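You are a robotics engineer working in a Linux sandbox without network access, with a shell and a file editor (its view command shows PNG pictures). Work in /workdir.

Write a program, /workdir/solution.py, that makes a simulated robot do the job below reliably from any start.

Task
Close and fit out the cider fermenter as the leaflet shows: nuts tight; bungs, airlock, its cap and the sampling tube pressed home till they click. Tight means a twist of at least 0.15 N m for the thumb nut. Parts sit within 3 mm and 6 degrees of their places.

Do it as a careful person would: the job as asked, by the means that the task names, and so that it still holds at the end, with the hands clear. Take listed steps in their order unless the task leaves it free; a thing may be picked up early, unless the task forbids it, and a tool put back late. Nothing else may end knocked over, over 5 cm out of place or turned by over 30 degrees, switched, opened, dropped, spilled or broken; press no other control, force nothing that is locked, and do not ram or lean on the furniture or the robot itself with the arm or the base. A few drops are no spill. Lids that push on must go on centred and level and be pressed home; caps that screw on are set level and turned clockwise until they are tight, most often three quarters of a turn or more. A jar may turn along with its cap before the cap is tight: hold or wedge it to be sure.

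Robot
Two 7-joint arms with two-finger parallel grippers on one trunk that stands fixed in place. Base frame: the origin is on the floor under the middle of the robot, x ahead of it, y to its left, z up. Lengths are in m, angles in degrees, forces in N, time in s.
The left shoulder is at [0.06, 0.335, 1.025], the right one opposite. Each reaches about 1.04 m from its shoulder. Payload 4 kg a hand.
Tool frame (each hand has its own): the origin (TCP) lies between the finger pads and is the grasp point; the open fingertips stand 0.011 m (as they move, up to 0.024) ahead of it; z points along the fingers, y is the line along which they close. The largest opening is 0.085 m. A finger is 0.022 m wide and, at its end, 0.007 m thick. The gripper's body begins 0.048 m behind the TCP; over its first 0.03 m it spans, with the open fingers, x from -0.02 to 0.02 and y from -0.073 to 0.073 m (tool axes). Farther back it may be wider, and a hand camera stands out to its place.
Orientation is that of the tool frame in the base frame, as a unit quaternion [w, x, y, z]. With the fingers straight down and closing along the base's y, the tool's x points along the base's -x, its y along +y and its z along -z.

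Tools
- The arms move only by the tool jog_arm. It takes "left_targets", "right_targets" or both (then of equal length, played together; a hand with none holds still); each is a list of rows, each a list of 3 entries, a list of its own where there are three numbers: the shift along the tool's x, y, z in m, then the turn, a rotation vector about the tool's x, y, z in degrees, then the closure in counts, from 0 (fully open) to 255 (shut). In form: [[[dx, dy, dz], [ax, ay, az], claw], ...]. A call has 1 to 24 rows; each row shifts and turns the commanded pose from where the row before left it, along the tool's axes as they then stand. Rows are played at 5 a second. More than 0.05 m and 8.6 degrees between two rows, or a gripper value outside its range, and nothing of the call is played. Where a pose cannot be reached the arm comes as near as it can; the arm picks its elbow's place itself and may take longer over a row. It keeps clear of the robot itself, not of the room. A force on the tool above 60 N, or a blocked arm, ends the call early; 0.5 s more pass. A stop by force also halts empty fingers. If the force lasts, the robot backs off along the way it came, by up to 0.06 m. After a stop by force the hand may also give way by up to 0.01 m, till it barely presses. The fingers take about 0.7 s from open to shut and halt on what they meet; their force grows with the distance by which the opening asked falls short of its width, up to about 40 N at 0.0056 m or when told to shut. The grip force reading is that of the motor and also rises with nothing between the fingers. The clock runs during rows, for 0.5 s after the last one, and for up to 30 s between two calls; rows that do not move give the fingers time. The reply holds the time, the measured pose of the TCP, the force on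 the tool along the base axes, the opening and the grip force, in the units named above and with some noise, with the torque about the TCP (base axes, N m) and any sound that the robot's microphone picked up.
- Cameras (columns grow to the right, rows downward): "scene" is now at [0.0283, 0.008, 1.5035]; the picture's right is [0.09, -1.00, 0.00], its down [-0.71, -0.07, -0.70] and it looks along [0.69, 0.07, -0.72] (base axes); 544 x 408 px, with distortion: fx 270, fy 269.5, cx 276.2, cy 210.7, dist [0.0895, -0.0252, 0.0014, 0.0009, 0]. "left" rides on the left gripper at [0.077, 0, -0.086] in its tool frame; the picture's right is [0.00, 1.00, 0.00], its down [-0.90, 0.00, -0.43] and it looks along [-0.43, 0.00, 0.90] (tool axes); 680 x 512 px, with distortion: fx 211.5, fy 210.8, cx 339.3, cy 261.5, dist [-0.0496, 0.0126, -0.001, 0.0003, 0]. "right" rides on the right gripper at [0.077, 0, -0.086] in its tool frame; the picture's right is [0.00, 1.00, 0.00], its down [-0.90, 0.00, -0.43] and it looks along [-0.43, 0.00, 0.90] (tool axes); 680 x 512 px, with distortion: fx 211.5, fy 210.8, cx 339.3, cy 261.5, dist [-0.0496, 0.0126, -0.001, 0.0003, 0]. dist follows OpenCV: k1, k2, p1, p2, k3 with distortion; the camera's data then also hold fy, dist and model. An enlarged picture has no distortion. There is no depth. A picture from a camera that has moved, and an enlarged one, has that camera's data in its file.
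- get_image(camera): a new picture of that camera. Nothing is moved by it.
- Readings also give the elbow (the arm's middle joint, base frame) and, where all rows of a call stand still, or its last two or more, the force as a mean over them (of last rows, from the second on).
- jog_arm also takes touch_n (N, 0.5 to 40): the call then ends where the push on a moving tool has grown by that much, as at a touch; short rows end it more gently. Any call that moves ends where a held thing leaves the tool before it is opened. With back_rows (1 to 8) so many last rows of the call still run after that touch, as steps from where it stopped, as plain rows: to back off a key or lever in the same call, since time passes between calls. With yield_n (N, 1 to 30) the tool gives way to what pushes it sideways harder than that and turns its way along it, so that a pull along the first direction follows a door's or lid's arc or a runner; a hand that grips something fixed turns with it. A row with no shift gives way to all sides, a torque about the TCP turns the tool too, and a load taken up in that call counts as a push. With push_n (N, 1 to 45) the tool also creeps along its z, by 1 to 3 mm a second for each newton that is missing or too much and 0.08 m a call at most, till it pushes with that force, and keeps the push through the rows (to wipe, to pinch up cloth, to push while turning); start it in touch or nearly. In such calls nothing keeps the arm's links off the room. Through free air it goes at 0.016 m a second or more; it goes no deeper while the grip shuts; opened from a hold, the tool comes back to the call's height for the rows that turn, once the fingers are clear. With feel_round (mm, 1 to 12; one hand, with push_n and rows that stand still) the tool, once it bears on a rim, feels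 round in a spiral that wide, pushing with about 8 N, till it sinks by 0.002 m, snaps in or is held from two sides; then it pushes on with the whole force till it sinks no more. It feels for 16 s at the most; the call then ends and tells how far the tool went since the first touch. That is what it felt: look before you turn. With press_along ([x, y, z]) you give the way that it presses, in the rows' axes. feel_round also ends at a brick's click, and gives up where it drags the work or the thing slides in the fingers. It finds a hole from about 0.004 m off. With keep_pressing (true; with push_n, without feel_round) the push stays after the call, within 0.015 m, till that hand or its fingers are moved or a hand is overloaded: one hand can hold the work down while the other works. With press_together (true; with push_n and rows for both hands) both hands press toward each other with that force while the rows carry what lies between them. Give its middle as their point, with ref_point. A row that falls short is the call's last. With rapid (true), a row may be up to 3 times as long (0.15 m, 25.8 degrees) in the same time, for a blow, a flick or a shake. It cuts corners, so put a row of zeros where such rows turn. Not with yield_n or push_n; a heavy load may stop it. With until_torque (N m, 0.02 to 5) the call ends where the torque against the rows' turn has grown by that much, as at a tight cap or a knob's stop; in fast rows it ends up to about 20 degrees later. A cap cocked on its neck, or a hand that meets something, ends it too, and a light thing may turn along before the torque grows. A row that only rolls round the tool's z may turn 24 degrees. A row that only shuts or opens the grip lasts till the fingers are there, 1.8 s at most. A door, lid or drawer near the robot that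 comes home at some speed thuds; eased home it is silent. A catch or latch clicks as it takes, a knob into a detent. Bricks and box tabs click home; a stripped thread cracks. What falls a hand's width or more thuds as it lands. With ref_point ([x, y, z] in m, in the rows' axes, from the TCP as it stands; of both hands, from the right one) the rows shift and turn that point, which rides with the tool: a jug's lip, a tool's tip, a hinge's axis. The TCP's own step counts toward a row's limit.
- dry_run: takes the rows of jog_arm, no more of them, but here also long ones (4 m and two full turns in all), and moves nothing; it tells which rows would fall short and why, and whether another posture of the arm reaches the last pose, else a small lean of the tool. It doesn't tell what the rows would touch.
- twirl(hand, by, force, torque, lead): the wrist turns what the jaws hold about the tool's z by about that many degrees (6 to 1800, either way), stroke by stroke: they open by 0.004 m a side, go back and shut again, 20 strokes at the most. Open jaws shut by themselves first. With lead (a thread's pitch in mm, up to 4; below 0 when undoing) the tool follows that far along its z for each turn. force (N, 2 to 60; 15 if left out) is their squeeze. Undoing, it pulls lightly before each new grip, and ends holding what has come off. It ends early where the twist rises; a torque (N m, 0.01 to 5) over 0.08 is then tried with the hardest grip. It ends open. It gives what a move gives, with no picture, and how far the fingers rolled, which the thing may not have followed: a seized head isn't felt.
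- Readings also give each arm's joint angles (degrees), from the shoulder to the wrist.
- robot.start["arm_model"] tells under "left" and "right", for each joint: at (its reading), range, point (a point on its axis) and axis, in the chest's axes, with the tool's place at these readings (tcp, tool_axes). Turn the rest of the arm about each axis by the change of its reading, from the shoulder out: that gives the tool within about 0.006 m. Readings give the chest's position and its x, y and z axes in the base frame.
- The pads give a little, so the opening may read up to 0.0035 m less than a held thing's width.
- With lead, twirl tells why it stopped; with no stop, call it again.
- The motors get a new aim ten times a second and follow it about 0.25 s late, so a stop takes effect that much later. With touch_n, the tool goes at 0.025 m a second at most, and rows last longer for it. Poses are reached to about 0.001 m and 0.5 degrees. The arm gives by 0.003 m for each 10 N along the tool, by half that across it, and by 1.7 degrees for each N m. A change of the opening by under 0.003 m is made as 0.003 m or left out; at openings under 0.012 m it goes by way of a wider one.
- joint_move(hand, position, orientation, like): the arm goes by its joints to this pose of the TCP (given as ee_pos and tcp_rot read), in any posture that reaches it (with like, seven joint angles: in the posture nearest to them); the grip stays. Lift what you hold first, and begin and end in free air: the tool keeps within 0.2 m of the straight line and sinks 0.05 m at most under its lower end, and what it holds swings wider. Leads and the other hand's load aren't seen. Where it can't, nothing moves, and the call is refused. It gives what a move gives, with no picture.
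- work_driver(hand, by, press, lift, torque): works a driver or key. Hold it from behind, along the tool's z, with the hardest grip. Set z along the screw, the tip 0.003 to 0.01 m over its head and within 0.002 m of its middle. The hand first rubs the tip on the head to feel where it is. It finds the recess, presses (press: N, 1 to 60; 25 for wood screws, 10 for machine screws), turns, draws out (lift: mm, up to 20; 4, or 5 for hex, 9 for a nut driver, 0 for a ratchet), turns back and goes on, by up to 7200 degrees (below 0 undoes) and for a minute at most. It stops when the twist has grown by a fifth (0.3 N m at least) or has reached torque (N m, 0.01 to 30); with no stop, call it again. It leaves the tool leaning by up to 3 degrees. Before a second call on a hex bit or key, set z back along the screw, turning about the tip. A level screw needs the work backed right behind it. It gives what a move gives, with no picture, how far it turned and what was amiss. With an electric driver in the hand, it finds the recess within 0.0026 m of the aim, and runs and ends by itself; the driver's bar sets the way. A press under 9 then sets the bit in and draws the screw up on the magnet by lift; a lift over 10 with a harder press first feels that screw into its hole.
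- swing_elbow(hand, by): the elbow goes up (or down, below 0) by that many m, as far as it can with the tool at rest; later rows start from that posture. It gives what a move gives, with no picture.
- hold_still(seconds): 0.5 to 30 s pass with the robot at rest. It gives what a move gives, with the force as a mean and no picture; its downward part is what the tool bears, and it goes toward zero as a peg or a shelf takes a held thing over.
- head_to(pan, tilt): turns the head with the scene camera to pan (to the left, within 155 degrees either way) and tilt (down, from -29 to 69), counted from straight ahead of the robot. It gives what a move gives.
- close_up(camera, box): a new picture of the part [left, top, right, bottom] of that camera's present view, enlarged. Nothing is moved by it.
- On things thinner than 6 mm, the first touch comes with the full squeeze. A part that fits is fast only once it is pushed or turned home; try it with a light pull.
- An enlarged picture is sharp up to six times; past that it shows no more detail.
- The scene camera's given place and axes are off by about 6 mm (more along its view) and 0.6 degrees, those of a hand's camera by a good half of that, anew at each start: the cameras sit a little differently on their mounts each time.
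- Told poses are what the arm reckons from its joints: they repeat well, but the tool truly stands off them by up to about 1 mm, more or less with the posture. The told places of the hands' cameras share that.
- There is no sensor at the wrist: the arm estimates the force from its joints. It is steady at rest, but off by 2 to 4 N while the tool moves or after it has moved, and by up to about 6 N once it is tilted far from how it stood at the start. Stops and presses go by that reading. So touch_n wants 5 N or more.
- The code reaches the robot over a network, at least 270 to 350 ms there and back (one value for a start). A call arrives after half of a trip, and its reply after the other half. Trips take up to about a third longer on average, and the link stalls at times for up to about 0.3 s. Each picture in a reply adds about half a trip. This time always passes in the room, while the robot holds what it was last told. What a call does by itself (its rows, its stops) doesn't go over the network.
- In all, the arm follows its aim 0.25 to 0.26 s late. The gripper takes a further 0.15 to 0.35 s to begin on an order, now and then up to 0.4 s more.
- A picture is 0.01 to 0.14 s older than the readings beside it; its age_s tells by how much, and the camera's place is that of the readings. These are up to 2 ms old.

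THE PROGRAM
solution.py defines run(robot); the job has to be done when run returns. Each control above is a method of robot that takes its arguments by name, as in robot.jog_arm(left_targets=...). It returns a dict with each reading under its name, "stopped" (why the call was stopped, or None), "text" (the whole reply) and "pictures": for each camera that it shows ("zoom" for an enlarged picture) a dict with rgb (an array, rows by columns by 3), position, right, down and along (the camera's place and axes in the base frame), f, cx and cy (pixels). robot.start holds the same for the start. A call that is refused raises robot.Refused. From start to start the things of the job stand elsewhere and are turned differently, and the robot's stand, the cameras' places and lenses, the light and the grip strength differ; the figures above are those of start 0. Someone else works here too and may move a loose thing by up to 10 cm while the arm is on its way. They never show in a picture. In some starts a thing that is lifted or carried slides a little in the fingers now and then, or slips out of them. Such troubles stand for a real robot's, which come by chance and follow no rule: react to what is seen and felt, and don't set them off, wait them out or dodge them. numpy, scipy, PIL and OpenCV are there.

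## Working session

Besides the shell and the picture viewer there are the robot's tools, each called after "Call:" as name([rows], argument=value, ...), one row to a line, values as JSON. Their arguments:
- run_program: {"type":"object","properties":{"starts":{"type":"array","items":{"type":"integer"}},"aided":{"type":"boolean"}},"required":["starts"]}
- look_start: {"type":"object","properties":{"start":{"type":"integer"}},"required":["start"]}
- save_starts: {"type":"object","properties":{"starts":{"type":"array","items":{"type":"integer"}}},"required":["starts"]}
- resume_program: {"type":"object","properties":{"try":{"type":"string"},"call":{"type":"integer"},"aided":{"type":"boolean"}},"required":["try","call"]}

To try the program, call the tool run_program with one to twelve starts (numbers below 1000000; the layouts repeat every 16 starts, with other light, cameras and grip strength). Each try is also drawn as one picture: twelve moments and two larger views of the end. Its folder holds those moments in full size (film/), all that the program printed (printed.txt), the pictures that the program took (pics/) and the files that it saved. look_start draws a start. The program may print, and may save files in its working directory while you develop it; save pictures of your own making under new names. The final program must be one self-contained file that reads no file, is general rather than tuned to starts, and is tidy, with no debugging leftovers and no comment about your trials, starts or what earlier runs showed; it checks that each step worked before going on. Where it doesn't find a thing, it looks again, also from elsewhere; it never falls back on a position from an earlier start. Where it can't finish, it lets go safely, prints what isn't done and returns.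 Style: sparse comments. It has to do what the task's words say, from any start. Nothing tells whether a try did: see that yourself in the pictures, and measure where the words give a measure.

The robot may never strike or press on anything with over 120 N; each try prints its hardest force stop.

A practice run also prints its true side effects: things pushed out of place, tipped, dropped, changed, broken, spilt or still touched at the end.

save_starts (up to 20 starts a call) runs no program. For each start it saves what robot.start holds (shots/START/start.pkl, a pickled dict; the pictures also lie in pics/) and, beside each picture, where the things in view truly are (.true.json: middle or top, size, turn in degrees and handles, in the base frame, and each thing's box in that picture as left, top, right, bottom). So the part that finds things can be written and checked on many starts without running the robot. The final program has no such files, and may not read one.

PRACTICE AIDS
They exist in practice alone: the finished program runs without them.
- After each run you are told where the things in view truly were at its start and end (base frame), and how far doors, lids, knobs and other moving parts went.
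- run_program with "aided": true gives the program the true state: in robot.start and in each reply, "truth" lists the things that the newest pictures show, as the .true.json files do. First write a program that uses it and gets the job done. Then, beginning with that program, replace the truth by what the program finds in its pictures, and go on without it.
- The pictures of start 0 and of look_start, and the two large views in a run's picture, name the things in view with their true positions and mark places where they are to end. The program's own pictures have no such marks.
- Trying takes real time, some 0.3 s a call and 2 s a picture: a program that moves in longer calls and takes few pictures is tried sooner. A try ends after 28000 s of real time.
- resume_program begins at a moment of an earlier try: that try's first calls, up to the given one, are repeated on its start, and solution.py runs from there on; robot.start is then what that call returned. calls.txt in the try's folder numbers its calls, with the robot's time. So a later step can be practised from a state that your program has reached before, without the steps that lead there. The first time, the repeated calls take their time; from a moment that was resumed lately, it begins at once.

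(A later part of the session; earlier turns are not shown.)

```bash
cd /workdir && cat src/f_rig.py src/g_paths.py src/h_grips.py
```

```text
# ---------------------------------------------------------------- the robot

def fingertip(gap):
    """How far the fingertips stand ahead of the TCP."""
    return 0.024 - 0.057 + np.sqrt(0.057 ** 2 - (gap / 2 - 0.006) ** 2)


class Gripper:
    """Boxes round the fingers, the palm, the camera and the wrist, in the tool frame."""

    solid = True

    def __init__(self, gap, camera=True, tip=None):
        g, tip = gap / 2, fingertip(gap) if tip is None else tip
        finger = [[-0.011, g, tip - 0.038, 0.011, g + 0.007, tip],
                  [-0.0135, g + 0.002, tip - 0.052, 0.0135, g + 0.018, tip - 0.034],
                  [-0.0195, g - 0.004, tip - 0.078, 0.0195, g + 0.027, tip - 0.048]]
        boxes = np.array(finger + [[a, -e, c, d, -b, f] for a, b, c, d, e, f in finger])
        body = [[-0.02, -0.063 - g / 4, -0.105, 0.02, 0.063 + g / 4, -0.05],
                [-0.036, -0.043, -0.15, 0.036, 0.043, -0.08],
                [-0.058, -0.025, -0.125, -0.02, 0.025, -0.076],
                [-0.045, -0.045, -0.35, 0.045, 0.045, -0.14]]
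        lens = [[0.02, -0.025, -0.13, 0.102, 0.025, -0.076], [0.02, -0.048, -0.175, 0.085, 0.048, -0.128]]
        boxes = np.vstack([boxes, body] + lens * camera)
        self.centres, self.halves = (boxes[:, :3] + boxes[:, 3:]) / 2, (boxes[:, 3:] - boxes[:, :3]) / 2
        signs = np.array([[x, y, z] for x in (-1, 1) for y in (-1, 1) for z in (-1, 1)])
        self.corners = self.centres[:, None] + self.halves[:, None] * signs

    def tightness(self, points, strictness=1.0):
        """Zero if the points are well clear of the hand, more as they come close, and infinite if they are in its way."""
        points = points[(np.abs(points[:, 1]) < 0.1) & (points[:, 2] < 0.04) & (np.abs(points[:, 0] - 0.02) < 0.1)]
        out = np.maximum(np.abs(points[:, None] - self.centres) - self.halves, 0)
        least = np.array([1.5, 2, 2.5] * 2 + [4, 6, 6, 8, 6, 8])[:len(self.centres)] / 1000 * strictness
        share = (np.sqrt(np.einsum("ijk,ijk->ij", out, out).min(0, initial=1.0)) / least).min()
        return np.inf if share < 1 else 1.5 * max(1 - (share - 1) / 3, 0) ** 2

    def skin(self):
        points = []
        for centre, half in zip(self.centres, self.halves):
            counts = (half * 2 / (0.003 if half[1] < 0.016 else 0.008)).astype(int) + 2
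            grid = np.stack(np.meshgrid(*[np.linspace(-1, 1, n) for n in counts]), -1).reshape(-1, 3)
            points.append(centre + half * grid[np.abs(grid).max(1) == 1])
        return np.vstack(points)

    def hides(self, points, eye):
        rays = (eye - points)[:, None] + 1e-12
        a = (self.centres - self.halves - 0.0005 - points[:, None]) / rays
        b = (self.centres + self.halves + 0.0005 - points[:, None]) / rays
        enter, leave = np.minimum(a, b).max(-1), np.maximum(a, b).min(-1)
        return ((enter < leave) & (leave > 0) & (enter < 1)).any(1)


def hand_balls(gap):
    """Balls (x, y, z, radius) that cover the hand, in the tool frame."""
    g, tip = gap / 2, fingertip(gap)
    half = [[0, g + 0.004, tip - 0.01, 0.015], [0, g + 0.008, tip - 0.032, 0.018], [0, g + 0.012, tip - 0.06, 0.026],
            [0, 0.045, -0.08, 0.033], [0.06, 0.025, -0.15, 0.036]]
    middle = [[0, 0, z, 0.05] for z in (-0.1, -0.135, -0.175, -0.22, -0.265, -0.31)]
    middle += [[0.078, 0, -0.1, 0.034], [-0.04, 0, -0.1, 0.034]]
    return np.array([[x, side * y, z, r] for x, y, z, r in half for side in (1, -1)] + middle)


class Rig:
    """The robot's controls, in poses of the base frame."""

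    def __init__(self, robot):
        self.robot, self.state, self.clicked = robot, robot.start, False
        self.arms = {hand: Arm(hand, robot.start) for hand in HANDS}
        self.claw = {hand: 0 for hand in HANDS}
        self.aims = {hand: self.tool(hand) for hand in HANDS}
        self.lenses = robot.start["pictures"]
        self.mounts = {camera: np.eye(4) for camera in self.lenses}
        self.whites = {camera: None for camera in self.lenses}

    def call(self, name, **arguments):
        try:
            reply = getattr(self.robot, name)(**arguments)
        except self.robot.Refused as refusal:
            raise Refusal(f"{name} was refused: {refusal}") from None
        if "time" in reply:
            self.state = reply
        self.clicked |= bool(re.search("heard:.*(snap|click)", reply["text"]))
        return reply

    def tool(self, hand):
        w, x, y, z = self.state[hand + "_tcp_rot"]
        return pose(Rotation.from_quat([x, y, z, w]).as_matrix(), self.state[hand + "_ee_pos"])

    def joints(self, hand):
        return np.array(self.state[hand + "_joint angles"], float)

    def gap(self, hand):
        return float(self.state[hand + "_finger_gap"])

    def force(self, hand):
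        return np.array(self.state[hand + "_wrist_force"], float)

    def rows(self, hand, path, step):
        A, rows = self.aims[hand], []
        for B in path:
            D = inv(A) @ B
            if norm(D[:3, 3]) > 0.2:
                raise Trouble(f"the {hand} hand is far from where it should be")
            count = int(max(norm(D[:3, 3]) / step, np.degrees(norm(rotvec(D[:3, :3]))) / 8)) + 1
            stops = [between(A, B, k / count) for k in range(count + 1)]
            for D in (inv(P) @ Q for P, Q in zip(stops, stops[1:])):
                rows.append([D[:3, 3].tolist(), np.degrees(rotvec(D[:3, :3])).tolist(), self.claw[hand]])
            A = B
        return rows

    def play(self, hand, rows, **options):
        """Plays rows, and keeps track of the commanded pose from which the next ones will count."""
        for k in range(0, len(rows), 24):
            reply = self.call("jog_arm", **{hand + "_targets": rows[k:k + 24]}, **options)
            for shift, turn, _ in rows[k:k + 24]:
                self.aims[hand] = self.aims[hand] @ pose(Rotation.from_rotvec(turn, degrees=True).as_matrix(), shift)
            if reply["stopped"] or {"push_n", "yield_n"} & set(options):
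                self.aims[hand] = self.tool(hand)
            if reply["stopped"]:
                break
        return reply

    def still(self, hand, count):
        return [[[0, 0, 0], [0, 0, 0], self.claw[hand]]] * count

    def slide(self, hand, *path, step=0.04, **options):
        return self.play(hand, self.rows(hand, path, step), **options)

    def settle(self, hand, T, step=0.02):
        """Goes to a pose in free air, and makes up for what the arm fell short."""
        for _ in range(3):
            reply = self.slide(hand, T, step=step)
            off = inv(self.tool(hand)) @ T
            there = norm(off[:3, 3]) < 0.0012 and norm(rotvec(off[:3, :3])) < 0.01
            self.aims[hand] = between(self.aims[hand], self.tool(hand), 0.25 if there else 0.8)
            if reply["stopped"] or there:
                break
        if reply["stopped"] or norm(off[:3, 3]) > 0.003:
            raise Trouble(f"the {hand} hand did not get to its place ({reply['stopped']})")

    def open_to(self, hand, gap):
        self.claw[hand] = int(np.clip(round(255 * (1 - gap / MAX_GAP)), 0, 255))
        return self.play(hand, self.still(hand, 2))

    def swing(self, hand, T, joints):
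        x, y, z, w = Rotation.from_matrix(T[:3, :3]).as_quat()
        reply = self.call("joint_move", hand=hand, position=T[:3, 3].tolist(), orientation=[w, x, y, z], like=joints.tolist())
        self.aims[hand] = self.tool(hand) if reply["stopped"] else T.copy()
        return reply

    def camera_pose(self, camera):
        if camera in HANDS:
            return self.tool(camera) @ pose(CAMERA_AXES, CAMERA_AT)
        lens = self.lenses[camera]
        return pose(np.column_stack([lens[k] for k in ("right", "down", "along")]), lens["position"])

    def picture(self, camera, points, border=0.01):
        """An enlarged view round the points."""
        lens, X = self.lenses[camera], apply(inv(self.camera_pose(camera)), np.atleast_2d(points))
        xy = X[:, :2] / np.maximum(X[:, 2:], 0.01)
        r2 = np.minimum(np.sum(xy ** 2, 1, keepdims=True), 3.5)
        uv = [lens["cx"], lens["cy"]] + lens["f"] * xy * (1 + lens["dist"][0] * r2 + lens["dist"][1] * r2 ** 2)
        size, middle = np.array(lens["rgb"].shape[1::-1]), (uv.min(0) + uv.max(0)) / 2
        if X[:, 2].min() < 0.02 or np.any((middle < 0) | (middle > size)):
            raise Trouble(f"the {camera} camera does not see the place")
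        share = np.clip(((np.ptp(uv, axis=0) + 2 * lens["f"] * border / X[:, 2].mean()) / size).max(), 1 / 6, 0.95)
        corner = np.clip(middle - share * size / 2, 0, size * (1 - share))
        box = [int(v) for v in (*corner, *(corner + share * size))]
        picture = self.call("close_up", camera=camera, box=box)["pictures"]["zoom"]
        hands = [(Gripper(self.gap(hand), hand != camera), self.tool(hand)) for hand in HANDS]
        return View(camera, picture, self.mounts[camera], hands, self.whites[camera])

    def pictures(self, cameras, points, border=0.01):
        """Views from those of the cameras that see the points."""
        views = []
        for camera in cameras:
            with suppress(Trouble):
                views.append(self.picture(camera, points, border))
        return views


# ---------------------------------------------------------------- getting about

class Thing:
    def __init__(self, name, shape, T):
        self.name, self.shape, self.T = name, shape, T

    @property
    def points(self):
        return apply(self.T, self.shape.skin(0.004))

    @property
    def middle(self):
        return apply(self.T, self.shape.middle)


class Mover(Rig):
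    """Moves the arms so that they keep off the table and what stands on it."""

    MARGIN = 0.025

    def __init__(self, robot):
        super().__init__(robot)
        self.things, self.clutter, self.table = {}, np.zeros((0, 3)), None
        self.held = {hand: None for hand in HANDS}
        self.claims = {hand: [] for hand in HANDS}
        self.dice, self.strictness = np.random.default_rng(0), 1.0

    def obstacles(self, *without, fine=False):
        clouds = [apply(t.T, t.shape.skin(0.002 if fine and t.shape.round else 0.004)) for name, t in self.things.items() if name not in without]
        return np.vstack(clouds + [self.clutter, np.zeros((1, 3))])

    def balls(self, hand, joints, gap=None, fingers=True):
        """Centres and radii of balls that cover the arm and its load, in each posture."""
        T, elbow, wrist = self.arms[hand].forward(joints)
        balls = hand_balls(self.gap(hand) if gap is None else gap)[0 if fingers else 8:]
        if self.held[hand] and fingers:
            load = self.held[hand].points
            load = load[np.unique(np.round(load / 0.012), axis=0, return_index=True)[1]]
            balls = np.vstack([balls, np.column_stack([load, np.full(len(load), 0.004)])])
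        shoulder = self.arms[hand].shoulder
        links = [wrist + s * (elbow - wrist) for s in np.linspace(0.15, 1, 6)] + [elbow + s * (shoulder - elbow) for s in (0.2, 0.4)]
        centres = np.concatenate([apply(T, balls[:, :3]), np.stack(links, 1)], 1)
        return centres, np.concatenate([balls[:, 3], np.full(len(links), 0.055)])

    def busy(self, hand):
        return bool(self.held[hand] or self.claims[hand])

    def room_for(self, hand, aside=False, without=(), alone=False):
        """A function that tells how much room the arm has in each of some postures.

        The other arm counts as parked if this one is to be alone, or if it is idle and may be set aside."""
        tree = cKDTree(self.obstacles(*without), balanced_tree=False, compact_nodes=False)
        other = OTHER[hand]
        postures = [self.parking(other)[1]] if alone or (aside and not self.busy(other)) else [self.joints(other), *self.claims[other]]
        others, sizes = self.balls(other, np.array(postures))
        others, sizes = others.reshape(-1, 3), np.tile(sizes, len(postures))

        def room(joints, gap=None, fingers=True):
            centres, radii = self.balls(hand, joints, gap, fingers)
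            free = np.minimum(tree.query(centres, distance_upper_bound=0.1)[0], 0.1)
            free = np.minimum(free, centres[..., 2] - self.table)
            apart = cdist(centres.reshape(-1, 3), others) - sizes
            free = np.minimum(free, apart.min(1).reshape(free.shape) - 0.015)
            trunk = np.maximum(centres[..., 0] - 0.15, np.abs(centres[..., 1]) - 0.2)
            return (np.minimum(free, trunk) - radii).min(1)
        return room

    def way(self, hand, goal, detour):
        """A short clear way through a net of random postures, or None."""
        arm, room = self.arms[hand], self.room_for(hand)
        ends = np.array([self.joints(hand), goal])
        places, spare = arm.forward(ends)[0][:, :3, 3], room(ends)
        edge = min(*places[:, 0], 0.6) - 0.02 if self.held[hand] else -1

        def clear(postures):
            tcp = arm.forward(postures)[0][:, :3, 3]
            need = np.minimum((spare + 0.25 * cdist(tcp, places)).min(1) - 0.003, self.MARGIN)
            return (room(postures) > need) & (tcp[:, 0] > edge)

        def passable(a, b):
            postures = np.linspace(a, b, int(np.abs(b - a).max() / 2.5) + 2)
            return clear(postures[2::6]).all() and clear(postures).all() if len(postures) > 2 else True

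        if not detour and passable(*ends):
            return [goal]
        for spread in (12, 25, 35):
            shares = np.clip(self.dice.uniform(-0.4, 1.4, (260, 1)), 0, 1)
            nodes = ends[0] + shares * (goal - ends[0])
            nodes += (self.parking(hand)[1] - nodes) * self.dice.uniform(0, 1, (260, 1)) ** 4 * (spread > 12)
            nodes += spread * self.dice.uniform(0.2, 1, (260, 1)) * self.dice.normal([0, -0.6, 0, 0, 0, 0, 0], 1, (260, 7))
            nodes = np.clip(nodes, arm.limits[:, 0] + 6, arm.limits[:, 1] - 6)
            nodes = np.vstack([ends, nodes[clear(nodes)][:130]])
            lengths, known = cdist(nodes, nodes, "chebyshev") + 0.2 * cdist(nodes, nodes, "cityblock") + 15, set()
            lengths[0, 1] = 0
            for _ in range(400):
                before, chain = dijkstra(lengths, indices=0, return_predecessors=True)[1], [1]
                while chain[-1] > 0:
                    chain.append(before[chain[-1]])
                if chain[-1] < 0:
                    break
                for b, a in zip(chain, chain[1:]):
                    if (a, b) not in known and not passable(nodes[a], nodes[b]):
                        lengths[a, b] = lengths[b, a] = 0
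                        break
                    known.add((a, b))
                else:
                    return list(nodes[chain[-2::-1]])

    def legs(self, hand, a, b):
        """Splits a straight way in joint space into legs that stay near their chords."""
        tcp = self.arms[hand].forward(np.linspace(a, b, 15))[0][:, :3, 3]
        if norm(tcp - np.linspace(tcp[0], tcp[-1], 15)).max() < 0.14 and tcp[:, 2].min() > min(tcp[0, 2], tcp[-1, 2]) - 0.03:
            return [b]
        return self.legs(hand, a, (a + b) / 2) + self.legs(hand, (a + b) / 2, b)

    def travel(self, hand, T, goal=None, alone=False):
        """Moves through joint space; the other arm makes way if it has to."""
        arm = self.arms[hand]
        if goal is None:
            goal, cost = (x[0] for x in arm.solve(T, self.joints(hand)))
            if not np.isfinite(cost):
                raise NoWay(f"the {hand} hand cannot reach its goal")
        if not alone and not self.busy(OTHER[hand]):
            way = np.linspace(self.joints(hand), goal, 12)[2:]
            if np.any(self.room_for(hand)(way) < np.minimum(self.room_for(hand, True)(way) - 0.001, self.MARGIN)):
                self.park(OTHER[hand])
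        for attempt in range(4):
            start = self.joints(hand)
            way = self.way(hand, goal, attempt > 0)
            if way is None:
                break
            stops = [q for a, b in zip([start] + way, way) for q in self.legs(hand, a, b)]
            try:
                for q in stops:
                    reply = self.swing(hand, T if q is stops[-1] else arm.forward(q)[0], q)
                    if reply["stopped"]:
                        raise Trouble(f"the {hand} arm was stopped on its way: {reply['stopped']}")
                return
            except Refusal:
                continue
        raise NoWay(f"no clear way for the {hand} arm")

    def look(self, hand, target, sights, distances, spread=0.0, faults=None):
        """Brings the hand's camera to look at the target along one of the sights; faults weigh against each."""
        sights = np.atleast_2d(sights)
        faults = np.zeros(len(sights)) if faults is None else faults
        half = np.degrees(np.arctan(spread / min(distances)))
        poses, costs = [], []
        for line, fault in zip(sights, faults):
            base = rot(line, np.arange(0, 360, 30.0)) @ tool_axes(azimuth(line), angle(line, -UP))
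            for aim in np.unique(np.clip([0, 20, 40], half - 18, max(40 - half, half - 18))):
                R = base @ rot([0, 1, 0], aim)
                poses += [pose(R, target - d * line - R @ CAMERA_AT) for d in distances]
                costs += [np.full(len(R), fault + 4 * (d - distances[0])) for d in distances]
        poses = np.vstack(poses)
        joints, cost = self.arms[hand].solve(poses, self.joints(hand))
        cost += np.concatenate(costs)
        cost += 3 * np.maximum(-poses[:, 1, 3] * SIDE[hand], 0) + 1.5 * np.maximum(poses[:, 2, 2], 0)
        ranks, room, found = np.argsort(cost)[:np.isfinite(cost).sum()], self.room_for(hand, True), {}
        while len(ranks) and cost[ranks[0]] < min(found.values(), default=np.inf):
            some, ranks = ranks[:300], ranks[300:]
            spare = room(joints[some], MAX_GAP)
            some, spare = some[spare > self.MARGIN], spare[spare > self.MARGIN]
            if len(some):
                blocked = self.room_for(hand)(joints[some], MAX_GAP) < self.MARGIN
                found.update(zip(some, cost[some] + 1.5 * blocked + 1.5 * np.maximum(1 - spare / 0.06, 0)))
        for _ in range(3):
            if found:
                best = min(found, key=found.get)
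                try:
                    return self.travel(hand, poses[best], joints[best])
                except NoWay:
                    found = {k: cost for k, cost in found.items() if np.abs(joints[k] - joints[best]).max() > 35}
        raise NoWay(f"the {hand} hand finds no place to look from")

    def parking(self, hand):
        T = pose(tool_axes(-15.0 * SIDE[hand], 35.0), [0.5, 0.52 * SIDE[hand], self.table + 0.36])
        return T, self.arms[hand].solve(T)[0][0]

    def park(self, hand):
        T, joints = self.parking(hand)
        if np.abs(self.joints(hand) - joints).max() > 8:
            self.travel(hand, T, joints, alone=True)


# ---------------------------------------------------------------- choosing grips

SPINS = pose(rot(UP, np.arange(0, 360, 15.0)))
PLAY = 0.005


def backed(T, by):
    return shifted(T, -by * T[..., :3, 2])


class Grips:
    """Ways to take a part between the pads: tool poses in the part's frame, their widths and their faults."""

    def __init__(self, G, width, cost, kind):
        self.G, self.width, self.cost, self.kind = G, width, cost, kind
        self.tips = np.array([[[x, y * (w / 2 + 0.004), fingertip(w) - z] for x in (-0.011, 0.011) for y in (-1, 1) for z in (0, 0.036)]
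                              for w in width]).reshape(-1, 8, 3)

    def only(self, chosen):
        return Grips(self.G[chosen], self.width[chosen], self.cost[chosen], self.kind[chosen])

    def lowest(self):
        return (self.tips @ self.G[:, 2, :3, None])[..., 0].min(1) + self.G[:, 2, 3]

    @classmethod
    def on_bands(cls, shape, bands):
        tilts = [0, 5, 10, 15, 20, 27, 35, 45, 60, 75, 90, 105, 120, 135, 150, 165] if shape.round else [0, 8, 14, 20, 28]
        tilts += [-t for t in tilts[1:]] + [180] * shape.round
        asides, depths = (0, -3, 3, -6, 6, -10, 10, -14, 14), (-5, -3, -1, 0.5, 2, 3.5, 5, 7, 9, 12, 15)
        offsets, found = np.array([[x, 0, -d] for x in asides for d in depths]) / 1000, []
        for band in np.array([[*b, 0, 0][:5] for b in bands]) / 1000:
            length, width, centre = band[1] - band[0], band[2], np.array([*band[3:], band[:2].mean()])
            for tilt in tilts:
                R = tool_axes(0.0, float(tilt))
                x, _, z = np.moveaxis(offsets[:, None] + np.linspace(-0.5, 0.5, 40)[:, None] * length * R[2], -1, 0)
                inside = np.minimum(0.011 - np.abs(x), np.minimum(-z, 0.034 + z))
                contact = length * np.clip(0.5 + inside / 0.001, 0, 1).mean(1)
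                cost = 2.5 * np.maximum(1 - contact / 0.014, 0) ** 2 + np.maximum(1 - inside.max(1) / 0.007, 0) ** 2 + np.abs(offsets[:, 0]) * 10
                G = pose(R, -(offsets + UP * fingertip(width)) @ R.T)
                order = [k for k in np.argsort(cost) if contact[k] > 0.004 and inside[k].max() > 0.003 and (shape.round or not offsets[k, 0])]
                for spun in pose(p=centre) @ SPINS[:1 if shape.round else None]:
                    levers = 0 if shape.round else 25 * abs((shape.middle * (1, 0.5, 1) - centre) @ spun[:3, 0])
                    kind = len(found) and found[-1][3] + 1
                    found += [(spun @ G[k], width, cost[k] + levers, kind) for k in order]
        return cls(*map(np.array, zip(*found)))


class Site:
    """How well a hand can hold a part at one pose, for each grip and each spin about the part's axis."""

    def __init__(self, mover, hand, grips, thing, lift, floor, without):
        self.arm, self.grips, self.thing, self.strictness = mover.arms[hand], grips, thing, mover.strictness
        self.tools = thing.T @ SPINS[:None if thing.shape.round else 1] @ grips.G[:, None]
        self.cloud = mover.obstacles(*without, fine=True)
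        self.cloud = self.cloud[norm(self.cloud - thing.middle) < 0.3]
        tips = grips.tips[:, None] @ np.swapaxes(self.tools[..., :3, :3], -1, -2) + self.tools[..., None, :3, 3]
        low = (tips[..., 2] - floor(tips)).min(-1)
        slack = np.minimum(self.arm.slack(self.tools), self.arm.slack(shifted(self.tools, lift)))
        self.cost = 0.8 * np.maximum(1 - low / 0.004, 0) ** 2 + np.maximum(1 - slack / 0.03, 0) ** 2
        self.cost[(low < 0.0012) | (slack < 0.004)] = np.inf
        self.joints = np.zeros((grips.kind.max(initial=0) + 1, self.cost.shape[1], 7))
        faults = np.full(self.joints.shape[:2], np.inf)
        rows, spins = np.nonzero(np.isfinite(self.cost))
        first = np.unique(grips.kind[rows] * len(SPINS) + spins, return_index=True)[1]
        if len(first):
            rows, spins = rows[first], spins[first]
            joints, cost = self.arm.solve(self.tools[rows, spins])
            lifted, more = self.arm.solve(shifted(self.tools[rows, spins], lift), joints[:, None])
            room = mover.room_for(hand, without=without, alone=True)(joints, fingers=False)
            cost = (cost + more) / 2 + np.maximum(1 - room / 0.02, 0) ** 2 * 0.5
            cost[(room < -0.004) | (np.abs(lifted - joints).max(1) > 50)] = np.inf
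            self.joints[grips.kind[rows], spins], faults[grips.kind[rows], spins] = joints, cost
        self.cost += faults[grips.kind]

    def best(self, k, strictness=1.0):
        """Cost, tool pose and joint angles of the best spin at which the hand is clear of everything."""
        width, found = self.grips.width[k], (np.inf, None, None)
        hand = Gripper(width + 2 * PLAY, tip=fingertip(width))
        for s in np.argsort(self.cost[k])[:8]:
            if self.cost[k, s] < found[0]:
                cost = self.cost[k, s] + hand.tightness(apply(inv(self.tools[k, s]), self.cloud), strictness * self.strictness)
                if cost < found[0]:
                    found = (cost, self.tools[k, s], self.joints[self.grips.kind[k], s])
        return found


def ranked(grips, sites, tries=70, patience=3):
    """Grips that suit all these sites, the best first, each with what the sites make of it."""
    hope, found = grips.cost + sum(site.cost.min(1) for site in sites), []
    for _ in range(tries if len(hope) else 0):
        k = hope.argmin()
        if hope[k] == np.inf or (len(found) > patience and hope[k] > min(f[0] for f in found) + 0.3):
            break
        hope[k] = np.inf
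        hope[grips.kind == grips.kind[k]] += 0.12 if patience < tries else 0.4
        outcomes = []
        if Gripper(grips.width[k] + 0.002).tightness(apply(inv(grips.G[k]), sites[0].thing.shape.skin(0.004)), 0.3) == np.inf:
            continue
        for site in sites:
            outcomes.append(site.best(k))
            if outcomes[-1][0] == np.inf:
                break
        else:
            found.append((grips.cost[k] + sum(o[0] for o in outcomes), k, outcomes))
    return sorted(found, key=lambda f: f[0])
```

```bash
cd /workdir && cat src/i_eyes.py
```

```text
# ---------------------------------------------------------------- knowing where things are

class Eyes(Mover):
    """Keeps track of the things on the table."""

    BOARDS = ("lid board", "airlock board")

    def __init__(self, robot):
        super().__init__(robot)
        self.shapes, self.fitted = make_shapes(), []
        self.posts = {name: Shape(*self.shapes[name].pieces[1:]) for name in self.BOARDS}
        self.table = 0.74

    def floor(self, P, margin=0.002):
        """The height of the table or of a board under these points."""
        level = np.full(P.shape[:-1], self.table)
        for name in self.BOARDS:
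            if name in self.things:
                level[np.all(np.abs(apply(inv(self.things[name].T), P)[..., :2]) < BOARD_HALF + margin, -1)] = self.table + BOARD
        return level

    def supports(self, name):
        def on_table(P):
            return (P[:, 0] > 0.47) & (P[:, 0] < 1.05) & (np.abs(P[:, 1]) < 0.7)

        if name in self.BOARDS:
            return [(self.table, on_table)]
        if name == "lid":
            return [(self.table + level, on_table) for level in (0.022, 0.005)]
        found = [(self.table, lambda P: on_table(P) & (self.floor(P, -0.015) == self.table)),
                 (self.table + BOARD, lambda P: self.floor(P, 0.015) > self.table)]
        jar = self.things["jar"].T[:3, 3]
        top = LID_LEVEL + PORT_TOP if "lid" in self.fitted else SEAT
        return found + [(self.table + top, lambda P: norm((P - jar)[:, :2]) < 0.09)] * (name not in self.BOARDS and bool(self.fitted))

    def screen(self, views, *without):
        """Tells the views what may hide the things that are looked for."""
        others = [(self.posts.get(name, t.shape), t.T) for name, t in self.things.items() if name not in without]
        for view in views:
            view.screens = view.hands + others

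    def showing(self, views, shape, T, count=4):
        """The views that show most of a shape at that pose."""
        points = apply(T, shape.skin(0.004))
        points = points[::len(points) // 40 + 1]
        shares = np.array([view.shows(points).mean() for view in views])
        return [views[k] for k in np.argsort(-shares, kind="stable")[:count] if shares[k] > 0.25]

    def try_pose(self, name, T, views, reach=0.006, upright=False):
        shape = self.shapes[name]
        views = self.showing(views, shape, T, 4 if shape.round else 6)
        if not views:
            return None
        T = home_in(shape, T, views, reach, not upright)
        ties = doubt(0.005, 1 if upright else 15, 0.1, T[:3, :3]) if shape.round else doubt(0.005, 2 if name == "lid" else 0.1, 3)
        fit = Fit(shape, T, views, ties, reaches=(2, 1.5, 1, 0.7))
        if name in ("bell", "airlock cap") and mouth_sign(views, shape, fit.T) < 0:
            fit = Fit(shape, fit.T @ pose(rot([1, 0, 0], 180.0), UP * shape.height), views, ties, reaches=(1, 0.7))
        scores = np.array([np.hstack(agreement(view, shape, fit.T[None], 0.002, True)[1:]) for view in views])
        fit.colour = scores[:, 0].sum() / max(scores[:, 1].sum(), 0.3)
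        fit.merit = fit.share * colour_factor(fit.colour) * (0.85 if len(views) == 1 else 1) * (1.04 if upright else 1)
        return fit

    def is_free(self, name, fit):
        """A find has to rest on something, and be no other thing."""
        points = apply(fit.T, fit.shape.skin(0.004))
        if not -0.012 < points[:, 2].min() - self.table < (0.2 if self.fitted else 0.03):
            return False
        place = apply(fit.T, fit.shape.main.middle)
        return all(norm(apply(t.T, t.shape.main.middle) - place) > 0.6 * min(t.shape.main.radius, fit.shape.main.radius) + 0.003
                   for other, t in self.things.items() if other not in (name, *self.BOARDS) and t.shape.round == fit.shape.round)

    def search(self, name, views):
        """Looks for a thing all over these views and notes it down if it is there."""
        shape, supports, best = self.shapes[name], self.supports(name), None
        self.things.pop(name, None)
        self.screen(views)
        places = [(self.showing(views, shape, pose(p=spot - shape.main.middle), 3), spot) for spot in spots(views, shape, supports, 8 if shape.round else 3)]
        places = [(len(near) / (len(near) + 1), guesses(near, shape, spot, supports)) for near, spot in places if near]
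        for _, found in sorted(places, key=lambda p: -p[0] * max((merit for merit, _ in p[1]), default=0))[:4]:
            poses = distinct(shape, found, 3)
            if name in self.BOARDS:
                poses = [T @ pose(rot(UP, a)) for T in poses[:1] for a in (0, 90, 180, 270)]
            fits = [self.try_pose(name, T, views) for T in poses]
            if shape.round:
                standing = [f for f in found if abs(f[1][2, 2]) > 0.999 and f[0] > 0.6 * max(merit for merit, _ in found)]
                fits += [self.try_pose(name, T, views, 0.004, True) for T in distinct(shape, standing, 2)]
            fits = [f for f in fits if f and f.merit > 0.33 and self.is_free(name, f)]
            if fits:
                top = max(f.merit for f in fits)
                fit = max((f for f in fits if f.merit > 0.75 * top), key=lambda f: (f.merit - 0.25) * np.mean(f.lengths))
                best = fit if best is None or fit.merit > best.merit else best
            if best and best.merit > 0.58:
                break
        if best:
            self.things[name] = Thing(name, shape, best.T)
        return best

    def map_clutter(self, views):
        """Notes where things lie that are no part of the job: low ones such as a cloth, and upright sheets."""
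        self.screen(views)
        cell, images = 0.006, []
        for view in views:
            free = ~view.covered([(s, T) for s, T in view.screens if s.solid])
            known = np.max([view.like(colour) for colour in ("wood", "board", "orange")], 0)
            width = int(0.012 / view.pixel(view.on_level(view.size / 2, self.table))) | 1
            strange = cv2.blur((1 - known) * free, (width, width)) > 0.35
            paper = view.patches(ndimage.binary_opening(free & (view.like("white") > 0.5), iterations=2), self.table, 0.005)
            images.append(255 * np.dstack([strange & free, paper & free, free]).astype(np.uint8))
        clouds = [np.zeros((0, 3))]
        for k, rise in enumerate(np.arange(0.004, 0.056, 0.008)):
            strange, paper, seen = np.moveaxis(sum(v.laid_flat(image, self.table + rise, cell) for v, image in zip(views, images)), -1, 0)
            labels, count = ndimage.label(ndimage.binary_opening((seen > 1) & (strange > 0.7 * seen), iterations=2))
            for mask in (labels == n + 1 for n in range(count)):
                sheet = paper[mask].sum() > 0.3 * seen[mask].sum()
                if mask.sum() * cell ** 2 > 0.003 and not (sheet and k):
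                    mask = ndimage.binary_dilation(ndimage.binary_fill_holes(mask))
                    if rise < 0.05:
                        mask &= ~ndimage.binary_erosion(mask, iterations=1 if sheet else 3)
                    xy = MAP_CORNER + np.argwhere(mask) * cell
                    xy = xy[(xy[:, 0] > 0.56) & (np.abs(xy[:, 1]) < 0.62)]
                    clouds += [np.column_stack([xy, np.full(len(xy), self.table + z)]) for z in (np.arange(0.005, 0.36, 0.015) if sheet else [rise])]
        self.clutter = np.vstack(clouds)

    def rough_jars(self, view):
        """Likely poses of the jar in one wide view."""
        shape, hues = self.shapes["jar"], view.hues()
        bright = hues[hues[..., 2] > np.percentile(hues[..., 2], 40)]
        warmth = bright[:, 0] + bright[:, 1]
        view.white = self.whites[view.camera] = np.median(bright[warmth < np.percentile(warmth, 4)], 0)
        levels = [(self.table + dz, lambda P: (P[:, 0] > 0.45) & (P[:, 0] < 1.0)) for dz in (0, -0.04, 0.04)]
        found = [guesses([view], shape, spot, levels) for spot in spots([view], shape, levels[:1], 8)]
        found = sorted(found, key=lambda some: -max((merit for merit, _ in some), default=0))[:3]
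        poses = [home_in(shape, T, [view], 0.008) for some in found for T in distinct(shape, some, 2)]
        fits = [Fit(shape, T, [view], doubt(0.02, 0.7, 5), (6, 4, 3, 2), slack=10, search=0.015) for T in poses]
        return [view.T @ inv(fit.poses[0]) @ fit.T for fit in sorted(fits, key=lambda f: -f.share)[:2]]

    def find_jar(self):
        shape = self.shapes["jar"]
        tries = (("scene", 0.0), ("scene", 0.25), ("scene", -0.25), ("left", 0.1), ("right", -0.1))
        wide = (view for camera, y in tries for view in self.pictures([camera], [0.7, y, self.table + SEAT], 0.25))
        for camera, rough in ((view.camera, T) for view in wide for T in self.rough_jars(view)):
            close = self.picture(camera, apply(rough, UP * SEAT), 0.12)
            starts = [rough @ pose(rot(UP, a)) for a in (0, -4, 4, -8, 8, 90, 180, 270)]
            fit = max((Fit(shape, T, [close], doubt(0.02, 0.7, 5), (4, 3, 2, 1.2, 0.7), slack=10, search=0.02) for T in starts),
                      key=lambda f: f.share)
            if fit.share > 0.5 * self.strictness ** 0.5:
                place = apply(close.T @ inv(fit.poses[0]) @ fit.T, UP * SEAT) - UP * SEAT
                self.things["jar"] = Thing("jar", shape, pose(rot(UP, azimuth(fit.T[:3, 0])), place))
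                self.table = place[2]
                return
        raise Trouble("the jar was not found")

    def calibrate(self):
        """Finds the jar, the table and the seats of the hands' cameras from several views of the jar's top."""
        jar, views = self.things["jar"], []
        top, turns, slants = apply(jar.T, UP * SEAT), np.array([0, 20, -20, 0, 40, 40]), np.array([0, 0, 0, 12, 12, 25])
        for hand in HANDS:
            for towards, slant, distance in ((10, 35, 0.27), (0, 5, 0.24), (-70, 35, 0.3)):
                lines = sight((towards - turns) * SIDE[hand], slant + slants)
                self.look(hand, top, lines, [distance, distance + 0.04], 0.09, np.abs(turns) / 20 + slants / 6)
                views.append(self.picture(hand, top, 0.1))
        return self.seat_cameras(views)

    def seat_cameras(self, views):
        jar = self.things["jar"]
        for reach in (0.025, 0.012, 0.006):
            tries = [(dict(self.mounts), jar.T @ pose(rot(UP, a))) for a in (0, -3.5, 3.5)]
            tries = [(Fit(jar.shape, T, views, doubt(0.015, 0.05, 3), (4, 3, 2, 1.5, 1, 0.7, 0.5, 0.5), mounts=mounts, search=reach), mounts)
                     for mounts, T in tries]
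            fit, mounts = max(tries, key=lambda t: t[0].share)
            jar.T = fit.T
            if min(fit.shares) > 0.6:
                break
        if np.median(fit.shares) < 0.45:
            raise Trouble("the hands' cameras do not make out the jar")
        self.mounts, self.table = mounts, fit.T[2, 3]
        seat = apply(jar.T, 0.055 * heading(np.arange(0, 360, 10.0)) + UP * SEAT)
        for hand in HANDS:
            self.whites[hand] = np.median([sample(v.hues(), v.project(seat)[None])[0] for v in fit.keep().views if v.camera == hand], (0, 1))
        return fit

    def sweep(self, x, y, radius=0.19, turn=0):
        """Two views of a patch of the table, from either side."""
        centre, views = np.array([x, y, self.table + 0.01]), []
        hand = self.free_hand(centre)
        sides = sorted((-65 + turn, 65 + turn), key=lambda a: -sight(a, 25) @ (centre - self.tool(hand)[:3, 3]))
        for towards in sides:
            lines = sight(towards + np.array([0, -25, 25, 0]), np.array([25, 25, 25, 35]))
            with suppress(NoWay):
                self.look(hand, centre, lines, [2.1 * radius, 2.4 * radius], radius, np.array([0, 0.3, 0.3, 0.3]))
                views.append(self.picture(hand, centre, radius))
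        return views

    def sweep_table(self, turn=0):
        patches = ((0.62, 0.14), (0.85, 0.14), (0.82, 0.42), (0.62, 0.44))
        return [view for side in (-1, 1) for x, y in patches for view in self.sweep(x, y * side, turn=turn)]

    def watch(self, hand, thing, slants, distances, spread, unlike=(), target=None):
        """A view of a thing from where little hides it, and from another side than some earlier views."""
        target = thing.middle if target is None else target
        towards, slant = (a.ravel() for a in np.meshgrid(np.arange(0, 360, 20.0), slants))
        lines, other, faults = sight(towards, slant), OTHER[hand], []
        screens = [(self.posts.get(t.name, t.shape), t.T) for t in self.things.values()
                   if t.name != thing.name and norm(t.middle - target) < t.shape.radius + 0.15]
        screens += [(Gripper(self.gap(other)), self.tool(other))] * bool(self.held[other])
        for line in lines:
            eye = target - distances[0] * line
            P = apply(thing.T, thing.shape.sketch(apply(inv(thing.T), eye))[0][::2])
            hidden = np.any([shape.hides(apply(inv(T), P), apply(inv(T), eye)) for shape, T in screens] + [P[:, 0] < 0], 0)
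            alike = max((abs(line @ unit(target - view.eye)) for view in unlike), default=0)
            against_trunk = angle(line * (1, 1, 0), -target * (1, 1, 0)) < 40 and target[0] < 0.65
            faults.append(3 * hidden.mean() + 12 * max(alike - 0.5, 0) ** 2 + 2 * against_trunk)
        self.look(hand, target, lines, distances, spread, faults + self.dice.uniform(0, 0.2 + 3 * (1 - self.strictness), len(lines)))
        return self.picture(hand, target, spread)

    def free_hand(self, place):
        hand = "left" if place[1] > 0.02 else "right"
        return OTHER[hand] if self.held[hand] else hand

    def refresh(self, views, *without):
        """Makes sure that the loose things in these views are still where they were."""
        for name, thing in list(self.things.items()):
            if name not in (*without, *self.BOARDS, "jar", *self.fitted) and norm(thing.middle - views[0].on_level(views[0].size / 2, self.table)) < 0.3:
                self.screen(views, name)
                near = [v for v in views if v.shows(thing.points[::20]).mean() > 0.6]
                fit = self.try_pose(name, thing.T, near, 0.003, abs(thing.T[2, 2]) > 0.999) if near else None
                if fit and fit.merit < 0.2:
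                    self.find(name, thing.middle)

    def find(self, name, last=None):
        """Looks for a thing round its last place, and then all over the table."""
        if last is not None:
            for turn in (0, 40):
                views = self.sweep(*np.clip(last[:2], (0.58, -0.46), (0.88, 0.46)), 0.16, turn)
                if views and self.search(name, views):
                    return
        for turn in (30, -30):
            if self.search(name, self.sweep_table(turn)):
                return
        raise Trouble(f"the {name} was not found")

    def locate(self, name):
        """Takes a close look at a thing from two sides."""
        for _ in range(3):
            if name not in self.things:
                self.find(name)
            thing, views = self.things[name], []
            spread = thing.shape.radius + 0.035
            near = max(0.17, 2 * spread)
            for _ in range(2):
                views.append(self.watch(self.free_hand(thing.middle), thing, (20, 35, 50), [near, near + 0.04, near + 0.09], spread, views))
            self.screen(views, name)
            before = self.try_pose(name, thing.T, views, 0.004, abs(thing.T[2, 2]) > 0.999)
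            fit = self.search(name, views)
            rival = fit.merit * (1.02 if norm(self.things[name].middle - thing.middle) < 0.015 else 0.7) if fit else 0
            if before and before.merit > max(0.36, rival):
                fit, self.things[name] = before, Thing(name, thing.shape, before.T)
            if fit is None:
                self.find(name, thing.middle)
            elif norm(self.things[name].middle - thing.middle) < 0.025:
                self.refresh(views, name)
                return fit
        raise Trouble(f"the {name} could not be made out")
```

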